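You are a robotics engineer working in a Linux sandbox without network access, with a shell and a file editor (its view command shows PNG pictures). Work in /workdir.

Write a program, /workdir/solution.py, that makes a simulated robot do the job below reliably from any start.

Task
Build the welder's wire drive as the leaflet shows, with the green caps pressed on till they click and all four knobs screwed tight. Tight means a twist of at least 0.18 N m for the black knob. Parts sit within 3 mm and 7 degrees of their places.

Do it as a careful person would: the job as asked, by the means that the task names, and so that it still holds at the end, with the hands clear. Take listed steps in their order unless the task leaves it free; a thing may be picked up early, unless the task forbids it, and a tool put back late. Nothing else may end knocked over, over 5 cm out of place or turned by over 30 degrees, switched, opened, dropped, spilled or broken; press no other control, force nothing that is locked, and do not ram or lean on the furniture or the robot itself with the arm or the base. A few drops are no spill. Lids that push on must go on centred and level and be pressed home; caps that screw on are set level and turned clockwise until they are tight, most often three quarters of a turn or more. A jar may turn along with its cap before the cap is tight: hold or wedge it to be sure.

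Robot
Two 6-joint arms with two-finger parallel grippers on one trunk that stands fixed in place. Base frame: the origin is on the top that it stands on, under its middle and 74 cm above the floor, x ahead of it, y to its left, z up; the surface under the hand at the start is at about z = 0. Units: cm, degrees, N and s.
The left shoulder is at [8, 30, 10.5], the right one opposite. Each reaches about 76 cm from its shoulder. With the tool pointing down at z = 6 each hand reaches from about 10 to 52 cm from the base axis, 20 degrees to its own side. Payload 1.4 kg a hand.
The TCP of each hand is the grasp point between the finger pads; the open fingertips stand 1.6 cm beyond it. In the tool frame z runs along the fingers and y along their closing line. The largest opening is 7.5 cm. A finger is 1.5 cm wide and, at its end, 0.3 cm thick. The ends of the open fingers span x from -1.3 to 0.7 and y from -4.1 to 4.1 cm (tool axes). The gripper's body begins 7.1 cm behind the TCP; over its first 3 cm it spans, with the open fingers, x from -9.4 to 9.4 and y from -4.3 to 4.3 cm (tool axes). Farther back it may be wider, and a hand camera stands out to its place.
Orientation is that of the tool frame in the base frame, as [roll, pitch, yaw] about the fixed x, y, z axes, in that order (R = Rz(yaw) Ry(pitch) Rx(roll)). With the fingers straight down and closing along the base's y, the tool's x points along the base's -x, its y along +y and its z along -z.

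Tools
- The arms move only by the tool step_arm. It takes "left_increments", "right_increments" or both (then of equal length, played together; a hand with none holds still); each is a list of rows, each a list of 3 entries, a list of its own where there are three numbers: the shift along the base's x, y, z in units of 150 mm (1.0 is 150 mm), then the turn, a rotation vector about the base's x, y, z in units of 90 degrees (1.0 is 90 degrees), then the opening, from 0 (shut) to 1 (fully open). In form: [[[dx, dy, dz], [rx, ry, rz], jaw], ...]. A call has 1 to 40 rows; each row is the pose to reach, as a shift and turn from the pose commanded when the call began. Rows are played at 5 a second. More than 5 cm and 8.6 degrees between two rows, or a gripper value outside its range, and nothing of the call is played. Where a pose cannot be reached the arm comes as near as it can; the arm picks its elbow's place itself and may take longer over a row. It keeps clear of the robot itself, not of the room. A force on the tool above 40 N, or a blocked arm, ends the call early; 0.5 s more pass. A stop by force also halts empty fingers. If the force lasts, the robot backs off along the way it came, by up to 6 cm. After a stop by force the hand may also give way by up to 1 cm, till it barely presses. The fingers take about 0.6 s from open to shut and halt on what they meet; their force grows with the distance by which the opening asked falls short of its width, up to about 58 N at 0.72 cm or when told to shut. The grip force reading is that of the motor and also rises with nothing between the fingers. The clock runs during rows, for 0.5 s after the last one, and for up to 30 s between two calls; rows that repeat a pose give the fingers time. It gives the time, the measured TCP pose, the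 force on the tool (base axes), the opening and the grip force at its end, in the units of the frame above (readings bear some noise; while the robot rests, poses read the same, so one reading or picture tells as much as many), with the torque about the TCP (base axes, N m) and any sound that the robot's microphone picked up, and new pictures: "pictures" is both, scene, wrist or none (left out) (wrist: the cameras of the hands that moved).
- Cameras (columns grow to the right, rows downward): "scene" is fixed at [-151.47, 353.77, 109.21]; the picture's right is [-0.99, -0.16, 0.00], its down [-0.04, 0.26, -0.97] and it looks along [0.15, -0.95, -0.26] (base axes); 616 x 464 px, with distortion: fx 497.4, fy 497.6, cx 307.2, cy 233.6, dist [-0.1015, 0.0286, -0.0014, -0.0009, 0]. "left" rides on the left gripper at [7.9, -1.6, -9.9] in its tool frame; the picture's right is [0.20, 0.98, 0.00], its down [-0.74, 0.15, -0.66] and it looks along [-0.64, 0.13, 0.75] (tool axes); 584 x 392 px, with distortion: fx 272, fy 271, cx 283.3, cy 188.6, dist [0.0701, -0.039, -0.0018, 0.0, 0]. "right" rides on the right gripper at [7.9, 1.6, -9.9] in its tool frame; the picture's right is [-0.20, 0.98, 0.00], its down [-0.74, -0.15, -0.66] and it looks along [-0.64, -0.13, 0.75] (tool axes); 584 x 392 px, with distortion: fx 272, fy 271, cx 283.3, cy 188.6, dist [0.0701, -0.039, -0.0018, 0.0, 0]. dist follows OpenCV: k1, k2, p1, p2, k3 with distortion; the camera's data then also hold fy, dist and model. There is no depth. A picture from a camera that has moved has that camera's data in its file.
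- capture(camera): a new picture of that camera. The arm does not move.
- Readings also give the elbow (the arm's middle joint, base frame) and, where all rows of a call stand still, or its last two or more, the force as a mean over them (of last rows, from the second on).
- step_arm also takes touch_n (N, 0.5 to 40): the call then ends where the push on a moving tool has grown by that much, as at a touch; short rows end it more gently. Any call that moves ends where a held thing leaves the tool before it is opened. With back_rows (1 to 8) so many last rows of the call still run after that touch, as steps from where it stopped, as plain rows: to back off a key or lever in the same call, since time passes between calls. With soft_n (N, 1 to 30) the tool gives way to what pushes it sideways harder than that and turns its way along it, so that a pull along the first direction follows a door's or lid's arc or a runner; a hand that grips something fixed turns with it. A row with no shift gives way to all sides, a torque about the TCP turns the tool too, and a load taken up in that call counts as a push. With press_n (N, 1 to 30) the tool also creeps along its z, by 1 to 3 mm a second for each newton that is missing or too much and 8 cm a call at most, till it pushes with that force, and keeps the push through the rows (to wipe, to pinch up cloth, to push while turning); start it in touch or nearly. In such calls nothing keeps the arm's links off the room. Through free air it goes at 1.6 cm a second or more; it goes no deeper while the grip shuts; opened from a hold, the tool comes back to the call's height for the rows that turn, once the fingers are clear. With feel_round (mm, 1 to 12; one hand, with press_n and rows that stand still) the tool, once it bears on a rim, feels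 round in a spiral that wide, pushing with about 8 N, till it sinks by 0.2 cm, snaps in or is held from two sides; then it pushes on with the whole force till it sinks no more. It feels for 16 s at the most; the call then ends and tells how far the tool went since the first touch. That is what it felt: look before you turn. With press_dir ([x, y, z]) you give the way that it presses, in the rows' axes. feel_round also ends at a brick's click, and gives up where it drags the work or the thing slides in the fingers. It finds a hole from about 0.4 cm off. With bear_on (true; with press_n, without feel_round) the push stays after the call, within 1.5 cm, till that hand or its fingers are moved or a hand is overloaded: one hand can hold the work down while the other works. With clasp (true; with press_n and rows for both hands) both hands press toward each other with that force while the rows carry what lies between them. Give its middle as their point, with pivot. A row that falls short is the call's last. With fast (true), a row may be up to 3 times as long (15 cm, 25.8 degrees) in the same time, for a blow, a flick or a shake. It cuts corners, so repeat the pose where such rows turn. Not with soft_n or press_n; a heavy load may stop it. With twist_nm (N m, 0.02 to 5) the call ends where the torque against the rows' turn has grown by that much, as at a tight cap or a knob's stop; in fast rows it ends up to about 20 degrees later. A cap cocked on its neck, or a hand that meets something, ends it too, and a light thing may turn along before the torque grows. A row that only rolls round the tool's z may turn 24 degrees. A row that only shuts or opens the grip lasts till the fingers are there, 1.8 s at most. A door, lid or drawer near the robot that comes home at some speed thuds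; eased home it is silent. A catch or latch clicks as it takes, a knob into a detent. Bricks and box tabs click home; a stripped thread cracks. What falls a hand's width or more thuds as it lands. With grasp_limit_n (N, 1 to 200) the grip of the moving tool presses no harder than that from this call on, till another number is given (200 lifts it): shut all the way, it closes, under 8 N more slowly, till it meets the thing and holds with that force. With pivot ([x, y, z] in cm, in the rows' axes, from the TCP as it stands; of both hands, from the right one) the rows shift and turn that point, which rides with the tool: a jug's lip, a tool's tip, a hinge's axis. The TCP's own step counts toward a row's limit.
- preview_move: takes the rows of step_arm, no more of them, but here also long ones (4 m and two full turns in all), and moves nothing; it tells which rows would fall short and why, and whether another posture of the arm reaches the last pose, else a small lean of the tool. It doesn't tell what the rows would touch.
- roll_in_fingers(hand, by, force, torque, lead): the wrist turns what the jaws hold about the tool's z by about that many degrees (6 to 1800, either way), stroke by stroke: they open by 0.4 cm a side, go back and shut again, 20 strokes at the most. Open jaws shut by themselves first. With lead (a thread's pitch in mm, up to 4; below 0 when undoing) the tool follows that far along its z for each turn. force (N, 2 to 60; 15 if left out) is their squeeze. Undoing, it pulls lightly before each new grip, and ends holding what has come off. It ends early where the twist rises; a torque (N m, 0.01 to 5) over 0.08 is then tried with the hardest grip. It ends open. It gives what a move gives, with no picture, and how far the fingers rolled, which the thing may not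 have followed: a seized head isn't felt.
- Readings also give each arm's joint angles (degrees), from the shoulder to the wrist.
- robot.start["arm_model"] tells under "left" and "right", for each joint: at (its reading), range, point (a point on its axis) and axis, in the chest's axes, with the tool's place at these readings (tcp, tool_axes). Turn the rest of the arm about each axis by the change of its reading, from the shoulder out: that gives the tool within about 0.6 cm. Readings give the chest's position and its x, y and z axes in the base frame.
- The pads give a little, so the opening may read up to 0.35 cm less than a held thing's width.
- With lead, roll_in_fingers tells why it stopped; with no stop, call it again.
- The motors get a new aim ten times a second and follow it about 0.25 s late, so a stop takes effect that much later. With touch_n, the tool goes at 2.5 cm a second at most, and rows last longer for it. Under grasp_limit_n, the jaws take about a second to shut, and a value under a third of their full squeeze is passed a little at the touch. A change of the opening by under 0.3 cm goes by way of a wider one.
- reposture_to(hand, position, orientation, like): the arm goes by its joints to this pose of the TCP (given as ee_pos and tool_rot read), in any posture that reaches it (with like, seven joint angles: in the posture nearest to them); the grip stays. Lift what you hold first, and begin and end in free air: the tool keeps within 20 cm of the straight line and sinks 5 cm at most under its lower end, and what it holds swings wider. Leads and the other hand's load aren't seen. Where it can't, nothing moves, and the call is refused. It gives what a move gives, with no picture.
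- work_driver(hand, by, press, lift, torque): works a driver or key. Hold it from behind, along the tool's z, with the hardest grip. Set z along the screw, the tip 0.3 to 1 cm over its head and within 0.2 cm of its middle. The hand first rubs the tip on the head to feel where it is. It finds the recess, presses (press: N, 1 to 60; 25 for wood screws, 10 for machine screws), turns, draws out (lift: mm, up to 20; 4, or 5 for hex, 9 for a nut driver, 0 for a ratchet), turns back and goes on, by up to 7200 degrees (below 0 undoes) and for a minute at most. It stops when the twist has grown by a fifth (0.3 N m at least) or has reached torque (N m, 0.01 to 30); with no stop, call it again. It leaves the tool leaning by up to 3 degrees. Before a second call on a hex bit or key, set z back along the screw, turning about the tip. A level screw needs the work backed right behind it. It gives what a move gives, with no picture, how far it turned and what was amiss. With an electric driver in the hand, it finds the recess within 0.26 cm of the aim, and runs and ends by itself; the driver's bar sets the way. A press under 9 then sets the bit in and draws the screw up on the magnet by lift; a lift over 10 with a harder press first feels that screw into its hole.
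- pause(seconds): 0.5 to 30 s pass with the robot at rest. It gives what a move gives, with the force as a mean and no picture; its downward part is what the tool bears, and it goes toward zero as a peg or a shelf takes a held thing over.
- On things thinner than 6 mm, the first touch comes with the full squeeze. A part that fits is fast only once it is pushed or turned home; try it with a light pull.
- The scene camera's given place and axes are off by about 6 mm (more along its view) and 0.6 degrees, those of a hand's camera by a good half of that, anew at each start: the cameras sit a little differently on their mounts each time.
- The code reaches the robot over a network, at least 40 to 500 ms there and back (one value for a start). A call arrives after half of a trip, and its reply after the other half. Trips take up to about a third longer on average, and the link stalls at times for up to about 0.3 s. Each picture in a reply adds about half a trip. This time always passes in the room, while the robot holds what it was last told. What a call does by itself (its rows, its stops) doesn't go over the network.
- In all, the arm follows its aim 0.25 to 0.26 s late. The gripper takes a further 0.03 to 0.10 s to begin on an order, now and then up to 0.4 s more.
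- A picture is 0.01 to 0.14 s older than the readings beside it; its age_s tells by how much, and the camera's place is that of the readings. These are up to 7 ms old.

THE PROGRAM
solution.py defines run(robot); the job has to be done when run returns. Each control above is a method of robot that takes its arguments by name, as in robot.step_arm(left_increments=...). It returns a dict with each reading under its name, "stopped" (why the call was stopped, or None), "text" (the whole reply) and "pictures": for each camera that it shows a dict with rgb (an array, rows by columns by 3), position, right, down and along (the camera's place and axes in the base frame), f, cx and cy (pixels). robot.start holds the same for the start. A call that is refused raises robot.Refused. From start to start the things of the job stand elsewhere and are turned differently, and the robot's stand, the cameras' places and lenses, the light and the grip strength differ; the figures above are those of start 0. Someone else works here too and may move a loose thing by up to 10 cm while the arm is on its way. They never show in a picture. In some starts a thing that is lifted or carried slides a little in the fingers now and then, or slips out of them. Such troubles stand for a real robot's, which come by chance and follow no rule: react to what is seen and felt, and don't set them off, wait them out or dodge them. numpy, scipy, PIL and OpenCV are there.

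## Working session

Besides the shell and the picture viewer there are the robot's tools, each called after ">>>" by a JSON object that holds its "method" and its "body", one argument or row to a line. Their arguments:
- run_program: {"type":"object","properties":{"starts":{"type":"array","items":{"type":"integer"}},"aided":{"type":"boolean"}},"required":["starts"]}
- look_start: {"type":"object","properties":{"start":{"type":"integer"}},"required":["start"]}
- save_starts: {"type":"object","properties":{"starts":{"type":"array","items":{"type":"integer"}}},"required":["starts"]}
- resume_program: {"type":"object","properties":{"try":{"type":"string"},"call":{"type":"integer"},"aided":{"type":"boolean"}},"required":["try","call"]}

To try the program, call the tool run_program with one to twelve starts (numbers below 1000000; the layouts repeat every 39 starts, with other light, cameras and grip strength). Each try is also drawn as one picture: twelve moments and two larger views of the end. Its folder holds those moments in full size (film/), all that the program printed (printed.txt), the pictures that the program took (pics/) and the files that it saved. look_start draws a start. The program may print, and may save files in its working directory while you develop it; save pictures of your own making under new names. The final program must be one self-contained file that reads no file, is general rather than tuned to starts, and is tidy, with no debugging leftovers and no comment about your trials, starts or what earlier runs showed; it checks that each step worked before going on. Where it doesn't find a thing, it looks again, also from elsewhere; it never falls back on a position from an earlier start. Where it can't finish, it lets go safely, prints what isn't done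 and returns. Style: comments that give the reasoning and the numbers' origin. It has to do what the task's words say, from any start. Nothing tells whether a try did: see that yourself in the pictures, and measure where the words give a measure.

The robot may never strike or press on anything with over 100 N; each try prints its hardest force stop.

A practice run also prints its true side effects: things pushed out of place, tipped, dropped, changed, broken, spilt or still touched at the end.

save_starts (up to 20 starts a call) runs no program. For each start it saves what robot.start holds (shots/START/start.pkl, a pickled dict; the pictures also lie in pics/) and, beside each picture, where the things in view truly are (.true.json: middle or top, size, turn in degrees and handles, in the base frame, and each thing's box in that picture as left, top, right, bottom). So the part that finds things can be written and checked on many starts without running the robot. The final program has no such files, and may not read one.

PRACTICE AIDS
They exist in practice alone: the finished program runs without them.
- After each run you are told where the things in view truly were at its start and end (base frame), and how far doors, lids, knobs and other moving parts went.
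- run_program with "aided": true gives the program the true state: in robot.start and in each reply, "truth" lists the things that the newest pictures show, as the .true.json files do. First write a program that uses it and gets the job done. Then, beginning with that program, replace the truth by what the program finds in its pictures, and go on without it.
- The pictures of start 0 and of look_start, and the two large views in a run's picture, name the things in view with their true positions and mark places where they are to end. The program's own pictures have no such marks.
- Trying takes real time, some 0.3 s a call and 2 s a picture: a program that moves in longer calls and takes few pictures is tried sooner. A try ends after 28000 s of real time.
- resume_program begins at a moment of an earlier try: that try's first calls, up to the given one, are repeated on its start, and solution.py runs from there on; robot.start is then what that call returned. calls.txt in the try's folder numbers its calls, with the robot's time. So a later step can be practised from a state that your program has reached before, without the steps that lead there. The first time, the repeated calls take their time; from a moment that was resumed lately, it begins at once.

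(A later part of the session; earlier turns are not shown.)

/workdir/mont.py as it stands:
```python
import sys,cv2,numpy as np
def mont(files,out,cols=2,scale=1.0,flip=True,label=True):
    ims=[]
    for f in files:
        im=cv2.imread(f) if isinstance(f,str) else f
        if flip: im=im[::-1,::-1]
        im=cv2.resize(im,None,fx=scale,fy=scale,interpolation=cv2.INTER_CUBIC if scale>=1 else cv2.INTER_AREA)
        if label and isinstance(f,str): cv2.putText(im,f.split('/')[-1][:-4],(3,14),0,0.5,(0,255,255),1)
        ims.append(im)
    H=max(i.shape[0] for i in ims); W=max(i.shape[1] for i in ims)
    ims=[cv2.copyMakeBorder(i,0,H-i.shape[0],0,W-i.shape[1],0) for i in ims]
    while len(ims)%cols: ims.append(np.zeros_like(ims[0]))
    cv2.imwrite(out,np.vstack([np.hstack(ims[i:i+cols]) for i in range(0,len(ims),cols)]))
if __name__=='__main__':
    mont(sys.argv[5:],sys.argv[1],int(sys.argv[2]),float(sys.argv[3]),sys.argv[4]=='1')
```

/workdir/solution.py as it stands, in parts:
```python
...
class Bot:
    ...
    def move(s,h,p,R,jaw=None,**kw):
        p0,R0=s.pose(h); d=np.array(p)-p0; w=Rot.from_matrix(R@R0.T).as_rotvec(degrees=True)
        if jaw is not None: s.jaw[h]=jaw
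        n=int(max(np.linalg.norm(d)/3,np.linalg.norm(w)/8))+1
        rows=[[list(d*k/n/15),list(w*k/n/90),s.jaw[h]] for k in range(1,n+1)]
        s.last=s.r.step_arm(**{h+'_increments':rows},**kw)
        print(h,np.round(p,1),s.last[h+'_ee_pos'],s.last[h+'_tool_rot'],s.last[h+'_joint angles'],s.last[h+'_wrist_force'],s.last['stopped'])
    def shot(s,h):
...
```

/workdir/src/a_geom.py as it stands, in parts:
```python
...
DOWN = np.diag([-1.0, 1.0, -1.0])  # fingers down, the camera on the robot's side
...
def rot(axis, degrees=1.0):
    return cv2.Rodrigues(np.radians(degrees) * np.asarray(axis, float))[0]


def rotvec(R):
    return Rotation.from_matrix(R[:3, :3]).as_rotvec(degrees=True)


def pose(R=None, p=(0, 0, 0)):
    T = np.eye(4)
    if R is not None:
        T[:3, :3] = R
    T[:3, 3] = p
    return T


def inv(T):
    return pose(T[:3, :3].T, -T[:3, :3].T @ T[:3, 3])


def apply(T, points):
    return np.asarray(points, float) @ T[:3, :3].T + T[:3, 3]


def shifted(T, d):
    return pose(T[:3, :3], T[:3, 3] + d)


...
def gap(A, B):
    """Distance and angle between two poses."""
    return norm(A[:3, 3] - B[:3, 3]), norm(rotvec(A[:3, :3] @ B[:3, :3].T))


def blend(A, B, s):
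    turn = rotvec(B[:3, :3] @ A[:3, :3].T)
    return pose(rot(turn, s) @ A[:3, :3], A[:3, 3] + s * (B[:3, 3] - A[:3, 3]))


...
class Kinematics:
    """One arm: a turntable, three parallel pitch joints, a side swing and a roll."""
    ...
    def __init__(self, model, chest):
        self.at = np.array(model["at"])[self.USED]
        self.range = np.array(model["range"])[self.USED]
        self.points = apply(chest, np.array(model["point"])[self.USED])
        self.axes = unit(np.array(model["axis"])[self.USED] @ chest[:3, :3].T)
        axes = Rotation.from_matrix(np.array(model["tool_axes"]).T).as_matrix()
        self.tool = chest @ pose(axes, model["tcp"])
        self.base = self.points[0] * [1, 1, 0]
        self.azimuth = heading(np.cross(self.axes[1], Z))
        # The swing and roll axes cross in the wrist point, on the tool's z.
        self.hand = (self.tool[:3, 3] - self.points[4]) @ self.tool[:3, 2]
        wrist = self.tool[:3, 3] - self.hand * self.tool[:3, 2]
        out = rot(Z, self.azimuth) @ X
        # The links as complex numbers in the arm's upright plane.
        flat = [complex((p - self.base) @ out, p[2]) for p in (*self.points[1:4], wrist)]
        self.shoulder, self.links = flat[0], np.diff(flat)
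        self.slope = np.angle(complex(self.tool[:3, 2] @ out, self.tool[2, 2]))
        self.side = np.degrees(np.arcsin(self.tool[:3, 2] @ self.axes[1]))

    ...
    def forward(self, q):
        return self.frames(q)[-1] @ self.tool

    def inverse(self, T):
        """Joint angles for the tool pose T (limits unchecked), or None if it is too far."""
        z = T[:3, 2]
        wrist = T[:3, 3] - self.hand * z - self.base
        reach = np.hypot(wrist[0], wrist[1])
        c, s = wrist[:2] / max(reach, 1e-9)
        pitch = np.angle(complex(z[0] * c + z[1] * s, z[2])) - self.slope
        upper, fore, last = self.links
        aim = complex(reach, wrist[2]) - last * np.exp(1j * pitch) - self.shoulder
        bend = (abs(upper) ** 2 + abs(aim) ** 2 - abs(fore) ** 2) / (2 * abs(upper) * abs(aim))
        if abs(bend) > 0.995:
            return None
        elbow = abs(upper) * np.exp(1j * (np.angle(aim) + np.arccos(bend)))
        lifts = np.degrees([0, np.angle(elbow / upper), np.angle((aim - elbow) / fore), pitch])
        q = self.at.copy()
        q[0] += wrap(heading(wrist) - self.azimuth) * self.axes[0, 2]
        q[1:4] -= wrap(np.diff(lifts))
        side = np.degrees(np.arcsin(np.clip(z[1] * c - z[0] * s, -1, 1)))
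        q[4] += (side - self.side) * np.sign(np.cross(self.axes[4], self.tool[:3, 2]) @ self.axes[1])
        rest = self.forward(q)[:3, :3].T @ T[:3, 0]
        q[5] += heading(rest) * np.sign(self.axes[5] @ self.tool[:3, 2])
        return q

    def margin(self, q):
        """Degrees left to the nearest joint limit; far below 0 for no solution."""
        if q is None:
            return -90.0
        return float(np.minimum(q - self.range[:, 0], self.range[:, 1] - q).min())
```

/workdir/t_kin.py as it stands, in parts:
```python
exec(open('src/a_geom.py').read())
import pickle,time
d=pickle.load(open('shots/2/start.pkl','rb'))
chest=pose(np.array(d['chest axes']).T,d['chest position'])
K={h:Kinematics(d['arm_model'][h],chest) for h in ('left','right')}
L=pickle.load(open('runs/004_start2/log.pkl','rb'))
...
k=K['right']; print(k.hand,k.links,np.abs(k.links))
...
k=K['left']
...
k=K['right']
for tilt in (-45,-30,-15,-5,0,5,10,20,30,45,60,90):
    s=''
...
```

```bash
cd /workdir && python3 - <<'E'
s=open('src/a_geom.py').read()
s=s.replace('''        # The swing and roll axes cross in the wrist point, on the tool's z.
        self.hand = (self.tool[:3, 3] - self.points[4]) @ self.tool[:3, 2]
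        wrist = self.tool[:3, 3] - self.hand * self.tool[:3, 2]
''','''        # The swing and roll axes cross in the wrist point. The fingers stand beside the roll axis.
        wrist = self.points[5] + self.axes[5] * ((self.points[4] - self.points[5]) @ self.axes[5])
        self.wrist = apply(inv(self.tool), wrist)
''').replace("wrist = T[:3, 3] - self.hand * z - self.base","wrist = apply(T, self.wrist) - self.base")
open('src/a_geom.py','w').write(s)
s=open('t_kin.py').read()
s=s.replace('k.hand','k.wrist')
s=s[:s.index('for tilt in')]+'''
for roll in (0,60,90,115):
  print('roll',roll)
  for tilt in (-60,-45,-30,-15,-5,0,5,10,20,30,45,60,90):
    s=''
    for r in range(10,76,5):
        zs=[z for z in np.arange(0,35,0.5) if k.margin(k.inverse(pose(rot(Y,-tilt)@DOWN@rot(Z,roll),[6+r,-30,z])))>1]
        s+=f'{r}:{min(zs):.0f}-{max(zs):.1f} ' if zs else ''
    print(tilt,s)
for s in range(39):
    d=pickle.load(open(f'shots/{s}/start.pkl','rb'))
    print(s,d['left_ee_pos'],d['left_tool_rot'],d['right_ee_pos'],d['right_tool_rot'],d['pictures']['left']['f'],d['pictures']['scene']['position'])
'''
open('t_kin.py','w').write(s)
E
time python3 t_kin.py
```

```text
[ -4.4    0.   -16.63] [11.78+23.63j 25.17 +1.67j -0.2  -7.39j] [26.4  25.23  7.4 ]
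[0.07 0.06] [ 0.01 -0.09  0.27 -0.17 -0.06  0.01] [ 7.9   1.67 -9.96] [-29.49 -36.27  96.82]
[0.04 0.09] [-0.1  -0.06  0.13 -0.13 -0.1  -0.  ] [ 7.88  1.71 -9.99] [-29.43 -36.28  96.83]
[0.09 0.09] [-0.11 -0.13  0.2  -0.07 -0.06  0.01] [ 7.89  1.7  -9.98] [-29.48 -36.3   96.83]
[0.06 0.12] [-0.12 -0.12  0.21 -0.11 -0.18 -0.03] [ 7.87  1.68 -9.99] [-29.43 -36.27  96.87]
[0.02 0.11] [ 0.   -0.11  0.19 -0.19 -0.   -0.  ] [  7.86   1.67 -10.03] [-29.56 -36.23  96.84]
[0.04 0.05] [-0.06  0.01 -0.01 -0.01 -0.07 -0.09] [  7.91   1.67 -10.  ] [-29.42 -36.3   96.83]
[0.07 0.11] [-0.05  0.03  0.05 -0.01  0.05  0.  ] [ 7.9   1.66 -9.98] [-29.57 -36.24  96.84]
[0.07 0.03] [ 0.06 -0.    0.11 -0.08  0.06  0.07] [ 7.92  1.66 -9.92] [-29.5  -36.16  96.84]
[0.02 0.08] [-0.02 -0.05  0.08 -0.07  0.02  0.04] [ 7.92  1.63 -9.96] [-29.57 -36.26  96.82]
[0.04 0.09] [-0.06  0.    0.08 -0.02 -0.07 -0.05] [ 7.93  1.69 -9.98] [-29.43 -36.25  96.89]
[0.07 0.05] [-0.07 -0.04  0.15 -0.14  0.04 -0.06] [ 7.9   1.7  -9.99] [-29.56 -36.31  96.85]
[0.08 0.11] [-0.05 -0.03  0.19 -0.06  0.03 -0.04] [ 7.89  1.69 -9.99] [-29.62 -36.29  96.86]
[0.04 0.12] [-0.   -0.07  0.15 -0.18  0.06  0.01] [  7.92   1.64 -10.01] [-29.52 -36.21  96.9 ]
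[0.03 0.1 ] [-0.04 -0.03  0.03 -0.09 -0.   -0.03] [ 7.94  1.71 -9.96] [-29.42 -36.26  96.82]
[0.03 0.03] [-0.04 -0.07  0.08 -0.02 -0.02 -0.03] [ 7.9   1.65 -9.97] [-29.5  -36.22  96.83]
[-0.  0. -0.  0.  0. -0.]
[-0.  0.  0. -0. -0. -0.]
[-0. -0. -0.  0. -0. -0.]
roll 0
-60 10:0-5.0 15:0-0.5 
-45 10:0-7.5 15:0-5.5 20:0-2.0 
-30 10:0-9.5 15:0-9.5 20:0-8.0 25:0-5.0 30:0-0.5 
-15 10:0-12.0 15:0-12.5 20:0-12.5 25:0-11.5 30:0-9.0 35:0-5.5 
-5 10:0-13.5 15:0-15.0 20:0-15.5 25:0-15.5 30:0-14.0 35:0-11.5 40:0-7.0 
0 10:0-14.5 15:0-16.5 20:0-17.0 25:0-17.0 30:0-16.0 35:0-14.0 40:0-10.5 45:0-4.5 
5 10:0-15.0 15:0-17.5 20:0-19.0 25:0-19.0 30:0-18.5 35:0-17.0 40:0-14.0 45:0-9.0 
10 10:0-16.0 15:0-19.0 20:0-20.5 25:0-21.0 30:0-21.0 35:0-19.5 40:0-17.0 45:0-12.5 50:0-3.5 
20 10:0-18.5 15:0-22.0 20:0-24.5 25:0-25.5 30:0-25.5 35:0-24.5 40:0-22.5 45:0-19.0 50:0-13.0 55:0-2.0 
30 10:0-21.5 15:0-26.0 20:0-28.5 25:0-30.0 30:0-30.0 35:0-29.5 40:0-28.0 45:0-25.0 50:0-19.5 55:0-12.5 60:0-0.0 
45 10:7-28.0 15:0-32.5 20:0-34.5 25:0-34.5 30:0-34.5 35:0-34.5 40:0-34.5 45:0-32.5 50:0-28.5 55:0-23.5 60:0-16.5 65:0-5.0 
60 15:10-34.5 20:4-34.5 25:2-34.5 30:0-34.5 35:0-34.5 40:0-34.5 45:0-34.5 50:0-34.5 55:0-32.5 60:0-27.5 65:0-20.5 70:0-8.5 
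90 20:22-34.5 25:15-34.5 30:14-34.5 35:8-34.5 40:8-34.5 45:6-34.5 50:2-34.5 55:0-34.5 60:0-34.5 65:0-34.5 70:0-32.5 75:0-21.5 
roll 60
-60 10:0-3.5 15:0-0.0 
-45 10:0-6.5 15:0-5.0 20:0-2.0 
-30 10:0-8.5 15:0-8.5 20:0-7.5 25:0-5.0 30:0-1.5 
-15 10:0-11.0 15:0-12.0 20:0-12.0 25:0-11.5 30:0-9.5 35:0-6.5 40:0-1.5 
-5 10:0-12.5 15:0-14.5 20:0-15.5 25:0-15.5 30:0-14.5 35:0-12.5 40:0-9.0 45:0-3.0 
0 10:0-13.5 15:0-15.5 20:0-17.0 25:0-17.5 30:0-16.5 35:0-15.0 40:0-12.5 45:0-7.5 
5 10:0-14.0 15:0-17.0 20:0-18.5 25:0-19.5 30:0-19.0 35:0-18.0 40:0-15.5 45:0-11.5 50:0-4.0 
10 10:0-15.0 15:0-18.5 20:0-20.5 25:0-21.5 30:0-21.5 35:0-20.5 40:0-18.5 45:0-15.0 50:0-9.0 
20 10:0-17.0 15:0-21.5 20:0-24.5 25:0-25.5 30:0-26.0 35:0-25.5 40:0-24.0 45:0-21.5 50:0-16.5 55:0-7.5 
30 10:0-17.5 15:0-25.0 20:0-28.5 25:0-30.5 30:0-31.0 35:0-31.0 40:0-29.5 45:0-27.0 50:0-23.0 55:0-16.5 60:0-6.5 
45 10:0-6.0 15:0-30.0 20:0-34.5 25:0-34.5 30:0-34.5 35:0-34.5 40:0-34.5 45:0-34.5 50:0-31.5 55:0-26.5 60:0-20.0 65:0-11.0 
60 10:0-3.5 15:3-29.5 20:6-34.5 25:4-34.5 30:0-34.5 35:0-34.5 40:0-34.5 45:0-34.5 50:0-34.5 55:0-34.5 60:0-30.5 65:0-24.0 70:0-13.5 
90 20:22-34.5 25:18-34.5 30:16-34.5 35:10-34.5 40:10-34.5 45:8-34.5 50:4-34.5 55:0-34.5 60:0-34.5 65:0-34.5 70:0-34.5 75:0-23.0 
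roll 90
-60 10:0-2.5 
-45 10:0-5.5 15:0-4.0 20:0-1.5 
-30 10:0-7.5 15:0-7.5 20:0-7.0 25:0-5.0 30:0-2.0 
-15 10:0-9.5 15:0-11.0 20:0-11.5 25:0-11.5 30:0-10.0 35:0-7.5 40:0-3.5 
-5 10:0-11.0 15:0-13.5 20:0-15.0 25:0-15.5 30:0-14.5 35:0-13.0 40:0-10.5 45:0-6.0 
0 10:0-12.0 15:0-15.0 20:0-16.5 25:0-17.5 30:0-17.0 35:0-16.0 40:0-13.5 45:0-10.0 50:0-3.0 
5 10:0-13.0 15:0-16.0 20:0-18.5 25:0-19.5 30:0-19.5 35:0-18.5 40:0-16.5 45:0-13.5 50:0-8.0 
10 10:0-13.5 15:0-17.5 20:0-20.0 25:0-21.5 30:0-22.0 35:0-21.5 40:0-19.5 45:0-17.0 50:0-12.0 55:0-2.0 
20 10:0-14.5 15:0-21.0 20:0-24.0 25:0-26.0 30:0-27.0 35:0-26.5 40:0-25.5 45:0-23.5 50:0-19.5 55:0-12.5 
30 10:0-12.5 15:0-24.0 20:0-28.5 25:0-31.0 30:0-32.0 35:0-32.0 40:0-31.0 45:0-29.5 50:0-26.0 55:0-20.0 60:0-12.0 
45 10:0-5.0 15:2-27.0 20:2-34.5 25:0-34.5 30:0-34.5 35:0-34.5 40:0-34.5 45:0-34.5 50:0-34.0 55:0-29.5 60:0-24.0 65:0-15.5 
60 10:0-5.5 15:4-19.0 20:7-34.5 25:7-34.5 30:3-34.5 35:0-34.5 40:0-34.5 45:0-34.5 50:0-34.5 55:0-34.5 60:0-33.5 65:0-27.5 70:0-18.0 
90 10:0-10.5 15:0-11.5 20:24-34.5 25:20-34.5 30:18-34.5 35:13-34.5 40:12-34.5 45:10-34.5 50:7-34.5 55:2-34.5 60:0-34.5 65:0-34.5 70:0-34.5 75:0-25.5 
roll 115
-60 10:0-1.5 
-45 10:0-4.0 15:0-3.0 20:0-1.0 
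-30 10:0-6.5 15:0-7.0 20:0-6.5 25:0-5.0 30:0-2.0 
-15 10:0-8.5 15:0-10.0 20:0-11.0 25:0-11.0 30:0-10.0 35:0-8.0 40:0-4.5 
-5 10:0-10.0 15:0-12.5 20:0-14.5 25:0-15.0 30:0-15.0 35:0-14.0 40:0-11.5 45:0-7.5 50:0-1.0 
0 10:0-10.5 15:0-14.0 20:0-16.0 25:0-17.0 30:0-17.5 35:0-16.5 40:0-14.5 45:0-11.5 50:0-6.5 
5 10:0-11.0 15:0-15.0 20:0-18.0 25:0-19.5 30:0-19.5 35:0-19.0 40:0-18.0 45:0-15.0 50:0-10.5 55:0-1.0 
10 10:0-12.0 15:0-16.5 20:0-19.5 25:0-21.5 30:0-22.0 35:0-22.0 40:0-21.0 45:0-18.5 50:0-14.5 55:0-7.5 
20 10:0-12.0 15:0-19.5 20:0-24.0 25:0-26.0 30:0-27.5 35:0-27.5 40:0-26.5 45:0-25.0 50:0-22.0 55:0-16.0 60:0-6.0 
30 10:0-7.5 15:0-22.5 20:0-28.5 25:0-31.0 30:0-32.5 35:0-33.0 40:0-32.5 45:0-31.0 50:0-28.0 55:0-23.0 60:0-16.0 65:0-4.0 
45 10:0-5.0 15:2-22.5 20:4-34.5 25:2-34.5 30:0-34.5 35:0-34.5 40:0-34.5 45:0-34.5 50:0-34.5 55:0-32.5 60:0-27.0 65:0-19.5 70:0-7.0 
60 10:0-7.0 15:5-11.5 20:8-34.5 25:9-34.5 30:6-34.5 35:0-34.5 40:0-34.5 45:0-34.5 50:0-34.5 55:0-34.5 60:0-34.5 65:0-30.0 70:0-22.0 
90 15:0-13.5 20:26-34.5 25:22-34.5 30:20-34.5 35:15-34.5 40:14-34.5 45:12-34.5 50:8-34.5 55:3-34.5 60:0-34.5 65:0-34.5 70:0-34.5 75:0-27.0 
0 [39.84, 29.64, 11.73] [-179.7, -0.9, -179.9] [39.81, -29.61, 12.38] [179.6, -1.1, -180.0] 272.0 [-151.47  353.77  109.21]
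1 [39.75, 29.67, 11.24] [-179.7, -1.1, -180.0] [39.86, -29.62, 11.91] [179.6, -1.7, 180.0] 272.0 [-202.73  274.17   97.33]
2 [40.02, 29.64, 10.16] [-179.7, -0.5, -180.0] [39.9, -29.63, 11.9] [179.6, -1.6, -179.9] 272.0 [-234.23  262.88  136.84]
3 [39.98, 29.67, 11.22] [-179.7, -0.6, -179.9] [39.87, -29.66, 11.88] [179.7, -1.6, 179.9] 272.0 [-210.27  168.67  153.53]
4 [39.92, 29.6, 11.24] [-179.5, -0.7, 179.9] [18.86, -62.97, 11.81] [-179.0, 0.2, 179.8] 272.0 [-215.08  132.22   89.86]
5 [39.9, 29.64, 11.25] [-179.7, -0.8, -180.0] [18.82, -63.02, 11.81] [-178.8, -0.1, 179.8] 272.0 [-203.71  156.16  149.79]
6 [39.81, 29.64, 12.59] [-179.7, -1.1, -179.9] [39.62, -29.65, 12.74] [179.8, -1.9, 179.9] 272.0 [-244.66  194.35   92.27]
7 [39.55, 29.59, 11.78] [-179.6, -1.6, 180.0] [39.79, -29.65, 12.02] [179.7, -1.9, 179.9] 272.0 [-231.32  182.95  119.07]
8 [39.88, 29.59, 11.38] [-179.6, -0.8, 179.9] [39.73, -29.64, 12.07] [179.7, -2.0, 179.9] 272.0 [-54.32 225.92  73.38]
9 [39.81, 29.6, 11.21] [-179.6, -0.9, 179.9] [39.89, -29.69, 11.86] [179.8, -1.6, 180.0] 272.0 [-202.62  313.22   87.8 ]
10 [39.68, 29.63, 11.25] [-179.7, -1.3, 180.0] [39.92, -29.68, 11.9] [179.7, -1.6, 179.9] 272.0 [-179.85  138.86  151.54]
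11 [39.63, 29.64, 10.44] [-179.5, -1.3, -179.8] [39.98, -29.56, 13.34] [179.5, 1.5, -179.8] 272.0 [-225.78  211.52  121.12]
12 [39.79, 29.65, 11.22] [-179.7, -0.9, -180.0] [39.85, -29.64, 11.9] [179.7, -1.8, 180.0] 272.0 [-199.41  208.75  157.83]
13 [39.83, 29.63, 11.26] [-179.7, -0.8, -180.0] [39.81, -29.71, 11.88] [179.9, -1.9, 179.8] 272.0 [-8.28  0.92 62.78]
14 [39.62, 29.68, 11.91] [-179.7, -1.3, -179.9] [39.92, -29.67, 11.88] [179.7, -1.6, 179.9] 272.0 [-180.59  141.51  148.9 ]
15 [39.88, 29.67, 11.31] [-179.7, -0.8, -179.9] [39.91, -29.67, 11.96] [179.6, -1.1, -179.2] 272.0 [-180.08  130.33  159.61]
16 [39.74, 29.61, 10.43] [-179.6, -1.1, -180.0] [39.98, -29.58, 11.81] [179.7, -1.2, 179.6] 272.0 [-9.15 -1.66 62.44]
17 [39.56, 29.65, 11.58] [-179.7, -1.6, -179.9] [39.91, -29.67, 11.87] [179.8, -1.7, 179.9] 272.0 [-226.21  188.5   117.33]
18 [39.98, 29.61, 10.83] [-179.6, -0.6, 180.0] [40.09, -29.61, 11.62] [179.6, -1.2, 180.0] 272.0 [-198.72  223.84  129.88]
19 [39.72, 29.65, 11.26] [-179.7, -1.2, -179.9] [39.84, -29.68, 11.9] [179.8, -1.7, 179.8] 272.0 [-232.69  194.72   93.89]
20 [39.9, 29.66, 11.69] [-179.7, -0.8, 180.0] [39.68, -29.64, 12.53] [179.6, -2.2, -180.0] 272.0 [-157.47  150.44  130.15]
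21 [39.76, 29.69, 11.22] [-179.8, -1.2, -179.9] [39.91, -29.7, 11.89] [179.7, -1.6, -179.4] 272.0 [-219.88  190.51  139.55]
22 [39.79, 29.65, 11.2] [-179.7, -1.0, 180.0] [39.85, -29.63, 11.88] [179.6, -1.8, -180.0] 272.0 [-223.83  222.58  158.8 ]
23 [39.76, 29.67, 10.91] [-179.7, -1.0, -179.9] [40.0, -29.7, 11.62] [179.7, -1.4, 179.8] 272.0 [-118.86  183.15   64.28]
24 [39.7, 29.68, 10.95] [-179.7, -1.2, -179.9] [39.88, -29.62, 11.65] [179.6, -1.7, -180.0] 272.0 [-119.87  282.68   90.59]
25 [39.74, 29.69, 11.71] [-179.8, -1.1, -179.8] [39.89, -29.62, 11.79] [179.7, -1.6, 179.5] 272.0 [-172.88  336.61  115.05]
26 [39.65, 29.62, 11.85] [-179.6, -1.2, -179.9] [27.59, -45.64, 11.77] [-179.9, -0.6, 179.9] 272.0 [-132.95  283.31   77.27]
27 [39.72, 29.68, 11.15] [-179.7, -1.2, -179.9] [39.81, -29.64, 11.8] [179.7, -1.7, 179.9] 272.0 [-198.94  197.35   54.95]
28 [39.95, 29.62, 11.26] [-179.6, -0.7, -179.9] [22.88, -50.28, 11.86] [180.0, -0.1, 179.9] 272.0 [-189.55  235.6   158.37]
29 [39.9, 29.7, 12.33] [-179.8, -0.8, -179.9] [39.76, -29.63, 12.59] [179.7, -1.9, -180.0] 272.0 [-10.01  -4.34  62.81]
30 [39.8, 29.66, 12.52] [-179.6, -0.9, -179.9] [15.98, -53.65, 12.32] [-179.1, 0.0, 179.7] 272.0 [-194.19  212.02  157.66]
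31 [39.8, 29.62, 11.21] [-179.6, -0.9, 180.0] [39.91, -29.63, 11.87] [179.6, -1.5, 179.9] 272.0 [-203.13  211.62  109.69]
32 [39.8, 29.63, 11.23] [-179.6, -1.0, 180.0] [39.92, -29.62, 11.91] [179.7, -1.5, 179.4] 272.0 [-10.72  -4.72  62.47]
33 [39.85, 29.67, 11.29] [-179.7, -0.8, 180.0] [18.78, -63.01, 11.87] [-178.8, -0.1, 179.8] 272.0 [-108.44  189.38  160.22]
34 [39.71, 29.6, 10.64] [-179.6, -1.2, -180.0] [39.92, -29.63, 11.64] [179.6, -1.7, -180.0] 272.0 [-219.67  246.14   91.68]
35 [39.77, 29.64, 11.3] [-179.7, -1.0, -180.0] [39.73, -29.59, 12.01] [179.6, -1.9, -179.8] 272.0 [-140.65  280.34  119.  ]
36 [39.81, 29.61, 10.5] [-179.7, -0.8, 180.0] [39.94, -29.65, 11.91] [179.8, -1.0, 179.9] 272.0 [-89.52 247.46 114.84]
37 [39.37, 29.63, 11.6] [-179.6, -2.0, 180.0] [39.56, -29.62, 12.2] [179.6, -2.4, 179.9] 272.0 [-162.06  273.82   99.55]
38 [39.75, 29.62, 11.24] [-179.7, -1.1, -180.0] [39.85, -29.57, 11.9] [179.6, -1.8, -180.0] 272.0 [-118.21  282.51   87.05]
real	0m6.990s
user	0m7.088s
sys	0m0.064s
```

```bash
cd /workdir && python3 - <<'E'
from mont import mont
import pickle
ims=[]
for s in (13,16,29,32):
    d=pickle.load(open(f'/workdir/shots/{s}/start.pkl','rb'))
    ims.append(d['pictures']['scene']['rgb'][:,:,::-1])
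mont(ims,'/tmp/a.png',2,1.5,flip=False)
E
```

```text
(no output)
```

View /tmp/a.png

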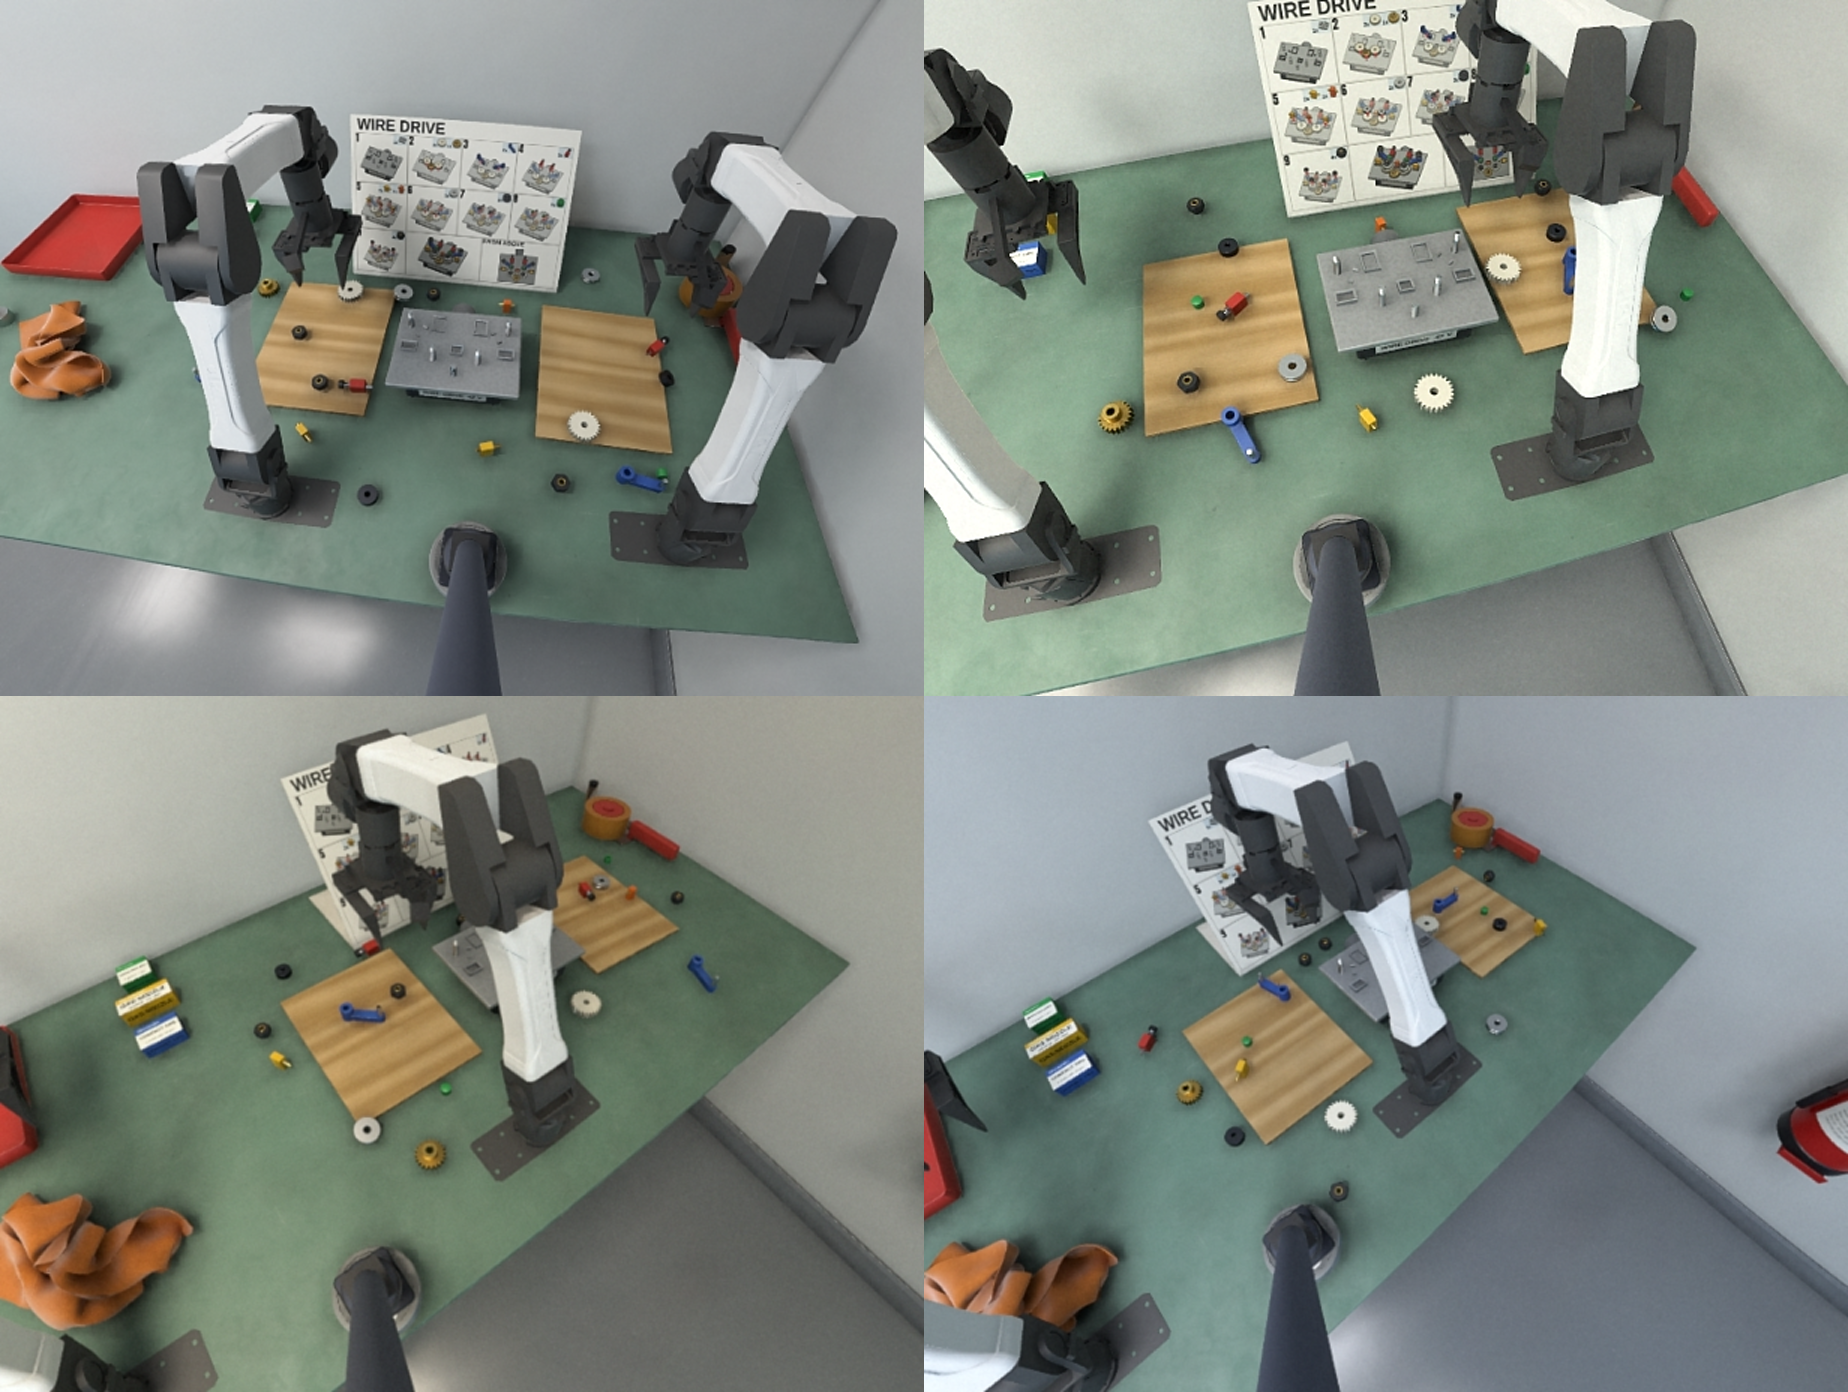

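```bash
cd /workdir && cat > src/x_basic.py <<'E'
import pickle, time
class Bot:
    def __init__(s,robot):
        s.r=robot; s.last=d=robot.start; s.jaw={'left':1.,'right':1.}; s.log=[]; s.shots=[]
        chest=pose(np.array(d['chest axes']).T,d['chest position'])
        s.k={h:Kinematics(d['arm_model'][h],chest) for h in ('left','right')}
        s.cmd={h:s.pose(h) for h in s.k}
    def pose(s,h):
        return pose(Rotation.from_euler('xyz',s.last[h+'_tool_rot'],degrees=True).as_matrix(),s.last[h+'_ee_pos'])
    def q(s,h): return np.array(s.last[h+'_joint angles'])[Kinematics.USED]
    def rec(s,h,tag):
        s.log.append(dict(h=h,tag=tag,cmd=s.cmd[h].copy(),qc=s.k[h].inverse(s.cmd[h]),T=s.pose(h),q=s.q(h),F=np.array(s.last[h+'_wrist_force']),M=np.array(s.last[h+'_torque']),text=s.last['text'],stopped=s.last['stopped'],t=s.last['time'],w=s.last[h+'_width'],real=time.time()))
    def repost(s,h,T,tag='rep'):
        s.last=s.r.reposture_to(hand=h,position=list(T[:3,3]),orientation=list(Rotation.from_matrix(T[:3,:3]).as_euler('xyz',degrees=True)))
        s.cmd[h]=T; s.rec(h,tag)
    def rows(s,h,Ts,jaw=None,tag='',**kw):
        if jaw is not None: s.jaw[h]=jaw
        for i in range(0,len(Ts),40):
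            C=s.cmd[h]
            rows=[[list((T[:3,3]-C[:3,3])/15),list(rotvec(T[:3,:3]@C[:3,:3].T)/90),s.jaw[h]] for T in Ts[i:i+40]]
            s.last=s.r.step_arm(**{h+'_increments':rows},**kw)
            s.cmd[h]=Ts[i:i+40][-1]; s.rec(h,tag)
            if s.last['stopped'] or 'reach' in s.last['text']: print(tag,s.last['stopped'],[l for l in s.last['text'].split('\n') if 'reach' in l])
    def line(s,h,T,step=3,**kw):
        d,a=gap(T,s.cmd[h]); n=int(max(d/step,a/8))+1
        s.rows(h,[blend(s.cmd[h],T,k/n) for k in range(1,n+1)],**kw)
    def joint(s,h,T,**kw):
        k=s.k[h]; q0=k.inverse(s.cmd[h]); q1=k.inverse(T)
        if k.margin(q1)<0.5: print('unreachable',T[:3,3],q1); return False
        P=[k.forward(q0+(q1-q0)*u) for u in np.linspace(0,1,21)]
        n=int(20*max(max(gap(a,b)[0]/4,gap(a,b)[1]/7.5) for a,b in zip(P,P[1:])))+1
        s.rows(h,[k.forward(q0+(q1-q0)*i/n) for i in range(1,n+1)]+[T],**kw); return True
    def shot(s,h,tag=''):
        t=time.time()
        o=s.r.capture(camera=h); s.shots.append(dict(h=h,tag=tag,T=s.pose(h),q=s.q(h),w=s.last[h+'_width'],pic=o['pictures'][h],truth=o.get('truth'),dt=time.time()-t))
    def save(s): pickle.dump((s.log,s.shots,{k:v for k,v in s.r.start.items() if k!='pictures'}),open('log.pkl','wb'))
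E
cat src/a_geom.py src/x_basic.py > solution.py; cat >> solution.py <<'E'
def run(robot):
    b=Bot(robot); h='right'; k=b.k[h]
    try:
        T0=pose(DOWN,[33,-30,13.5]); b.repost(h,T0)
        b.rows(h,[T0]*10,tag='hold'); b.rows(h,[T0]*10,tag='hold')
        q0=k.inverse(T0)
        for j in range(6):
            for d in (0.3,0.6,1.0,1.5,2,2.5,2.2,1.9,1.6,1.3,1.0,0.6,0.2,-0.3,-1.0,0):
                q=q0.copy(); q[j]+=d*(0.7 if j<3 else 1.5)*(1 if j!=2 else 1); b.rows(h,[k.forward(q)],tag=f'j{j}')
        for i in range(5):
            T=shifted(T0,np.random.uniform(-1,1,3)); q1=k.inverse(T)
            b.rows(h,[k.forward(q1+a*np.array([.7,.7,-.7,1.5,1.5,1.5])) for a in (1.5,1.5,-1.2,-1.2,1,1,-.8,-.8,.65,.65,-.5,-.5,.4,.4,-.3,-.3,0)],tag='dither')
        by=[t for t in robot.start['truth'] if t['name']=='wire drive body'][0]['centre'][1]
        for x,y,z,tilt,yaw in ((22,0,14,-5,10),(26,0,14,-5,10),(30,0,14,-5,10),(34,0,13,-5,10),(38,0,12,-3,10),(27,6,14,-5,0),(27,-6,14,-5,20),(33,7,13,0,-70),(33,-7,13,0,80),(33,1,13,0,-80),(33,-1,13,0,90),(22,0,17,10,10),(24,0,12,-14,10),(28,12,14,0,-50),(28,-12,14,0,60),(37,5,12.5,0,-115),(37,-5,12.5,0,100)):
            if b.joint(h,pose(rot(Y,-tilt)@rot(Z,yaw)@DOWN,[x,by+y,z]),tag='view'): b.shot(h,'body')
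        for jw in (0.7,0.4,0.2,0):
            b.rows(h,[b.cmd[h]]*2,jaw=jw,tag='jaw'); b.shot(h,'jaw')
    finally: b.save()
E
```

```text
(no output)
```

>>> {"method": "run_program", "body": {
  "starts": [2,12],
  "aided": true
}}

```text
start 2: the program ran to its end; ended at 162 s after 146 calls; force stops 0; side effects: none; picture: runs/005_start2/film.png
truly, at the start (base frame, cm): white drive gear middle [17.4, -11.5, 0.6], turned -53.0 degrees; grooved steel roller middle [49.2, 6.4, 0.6], turned 134.0 degrees; blue pressure arm middle [47.9, -14.9, 2.6], turned -70.0 degrees; yellow wire guide middle [39.7, -12.3, 2.3], turned -14.0 degrees; white drive gear middle [17.1, -28.2, 0.6], turned -51.0 degrees; grooved steel roller middle [51.7, -71.3, 0.6], turned 163.0 degrees; yellow wire guide middle [48.6, -46.4, 0.6], turned -19.0 degrees; brass pinion middle [48.1, -5.9, 2.1], turned -36.0 degrees; black knob middle [48.6, -26.2, 0.9], turned -103.0 degrees; wire drive body middle [33.5, -35.0, 4.9], turned -90.0 degrees; contact tip box middle [53.5, 20.0, 1.4], turned -90.0 degrees; orange spatter blanket middle [24.5, 38.9, 2.3], its own corners [[22.6, 40.0, 0.1], [19.7, 25.6, 2.7], [24.0, 37.9, 6.7], [31.9, 54.5, 0.6]], 24% lying open; leaflet middle [62.5, -35.0, 13.3], turned -90.0 degrees; drive parts board middle [34.5, -10.0, 0.5], turned -90.0 degrees; gas nozzle box middle [61.5, 20.0, 1.8], turned -90.0 degrees; blanket weight middle [32.4, 58.5, 2.3], turned -90.0 degrees
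truly, at the end (base frame, cm): white drive gear middle [17.4, -11.5, 0.6], turned -53.0 degrees; grooved steel roller middle [49.2, 6.4, 0.6], turned 134.0 degrees; blue pressure arm middle [47.9, -14.9, 2.6], turned -70.0 degrees; white drive gear middle [17.1, -28.2, 0.6], turned -51.0 degrees; yellow wire guide middle [48.6, -46.4, 0.6], turned -19.0 degrees; green axle cap middle [23.5, -14.6, 1.6], turned 105.0 degrees; black knob middle [48.6, -26.2, 0.9], turned -103.0 degrees; black knob middle [16.6, -2.5, 0.9], turned -142.0 degrees; black knob middle [18.1, -41.9, 0.9], turned 21.0 degrees; black knob middle [39.1, -46.2, 1.3], turned 5.0 degrees; wire drive body middle [33.5, -35.0, 4.9], turned -90.0 degrees; contact tip box middle [53.5, 20.0, 1.4], turned -90.0 degrees; orange spatter blanket middle [24.5, 38.9, 2.3], its own corners [[22.6, 40.0, 0.1], [19.7, 25.6, 2.7], [24.0, 37.9, 6.7], [31.9, 54.5, 0.6]], 24% lying open; drive parts board middle [34.5, -60.0, 0.5], turned -90.0 degrees; gas nozzle box middle [61.5, 20.0, 1.8], turned -90.0 degrees; leaflet middle [62.5, -35.0, 13.3], turned -90.0 degrees

start 12: the program ran to its end; ended at 199 s after 146 calls; force stops 0; side effects: none; picture: runs/005_start12/film.png
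truly, at the start (base frame, cm): white drive gear middle [37.6, -4.1, 1.5], turned 71.0 degrees; blue pressure arm middle [43.6, -14.6, 2.6], turned -4.0 degrees; red tensioner middle [49.7, -8.5, 1.2], turned 112.0 degrees; yellow wire guide middle [45.1, -21.1, 2.3], turned -135.0 degrees; blue pressure arm middle [46.0, -57.9, 2.6], turned -172.0 degrees; brass pinion middle [17.5, 4.0, 1.2], turned -33.0 degrees; orange middle guide middle [48.2, -53.2, 2.3], turned -84.0 degrees; black knob middle [46.4, 6.8, 0.9], turned 121.0 degrees; black knob middle [48.7, -36.4, 0.9], turned 98.0 degrees; wire drive body middle [33.5, -35.0, 4.9], turned -90.0 degrees; contact tip box middle [53.5, 20.0, 1.4], turned -90.0 degrees; orange spatter blanket middle [24.5, 38.9, 2.3], its own corners [[22.6, 40.0, 0.1], [19.7, 25.6, 2.7], [24.0, 37.9, 6.7], [31.9, 54.5, 0.6]], 24% lying open; leaflet middle [62.5, -35.0, 13.3], turned -90.0 degrees; drive parts board middle [34.5, -10.0, 0.5], turned -90.0 degrees; gas nozzle box middle [61.5, 20.0, 1.8], turned -90.0 degrees; blanket weight middle [32.4, 58.5, 2.3], turned -90.0 degrees
truly, at the end (base frame, cm): white drive gear middle [37.6, -4.1, 1.5], turned 71.0 degrees; blue pressure arm middle [43.6, -14.6, 2.6], turned -4.0 degrees; red tensioner middle [49.7, -8.5, 1.2], turned 112.0 degrees; black pressure roller middle [28.6, -18.2, 1.5], turned 37.0 degrees; yellow wire guide middle [45.1, -21.1, 2.3], turned -135.0 degrees; brass pinion middle [17.5, 4.0, 1.2], turned -33.0 degrees; green axle cap middle [24.6, -7.2, 1.6], turned -26.0 degrees; black knob middle [18.8, -44.7, 0.9], turned 128.0 degrees; black knob middle [46.4, 6.8, 0.9], turned 121.0 degrees; black knob middle [48.7, -36.4, 0.9], turned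 98.0 degrees; wire drive body middle [33.5, -35.0, 4.9], turned -90.0 degrees; contact tip box middle [53.5, 20.0, 1.4], turned -90.0 degrees; orange spatter blanket middle [24.5, 38.9, 2.3], its own corners [[22.6, 40.0, 0.1], [19.7, 25.6, 2.7], [24.0, 37.9, 6.7], [31.9, 54.5, 0.6]], 24% lying open; drive parts board middle [34.5, -60.0, 0.5], turned -90.0 degrees; leaflet middle [62.5, -35.0, 13.3], turned -90.0 degrees; gas nozzle box middle [61.5, 20.0, 1.8], turned -90.0 degrees
```

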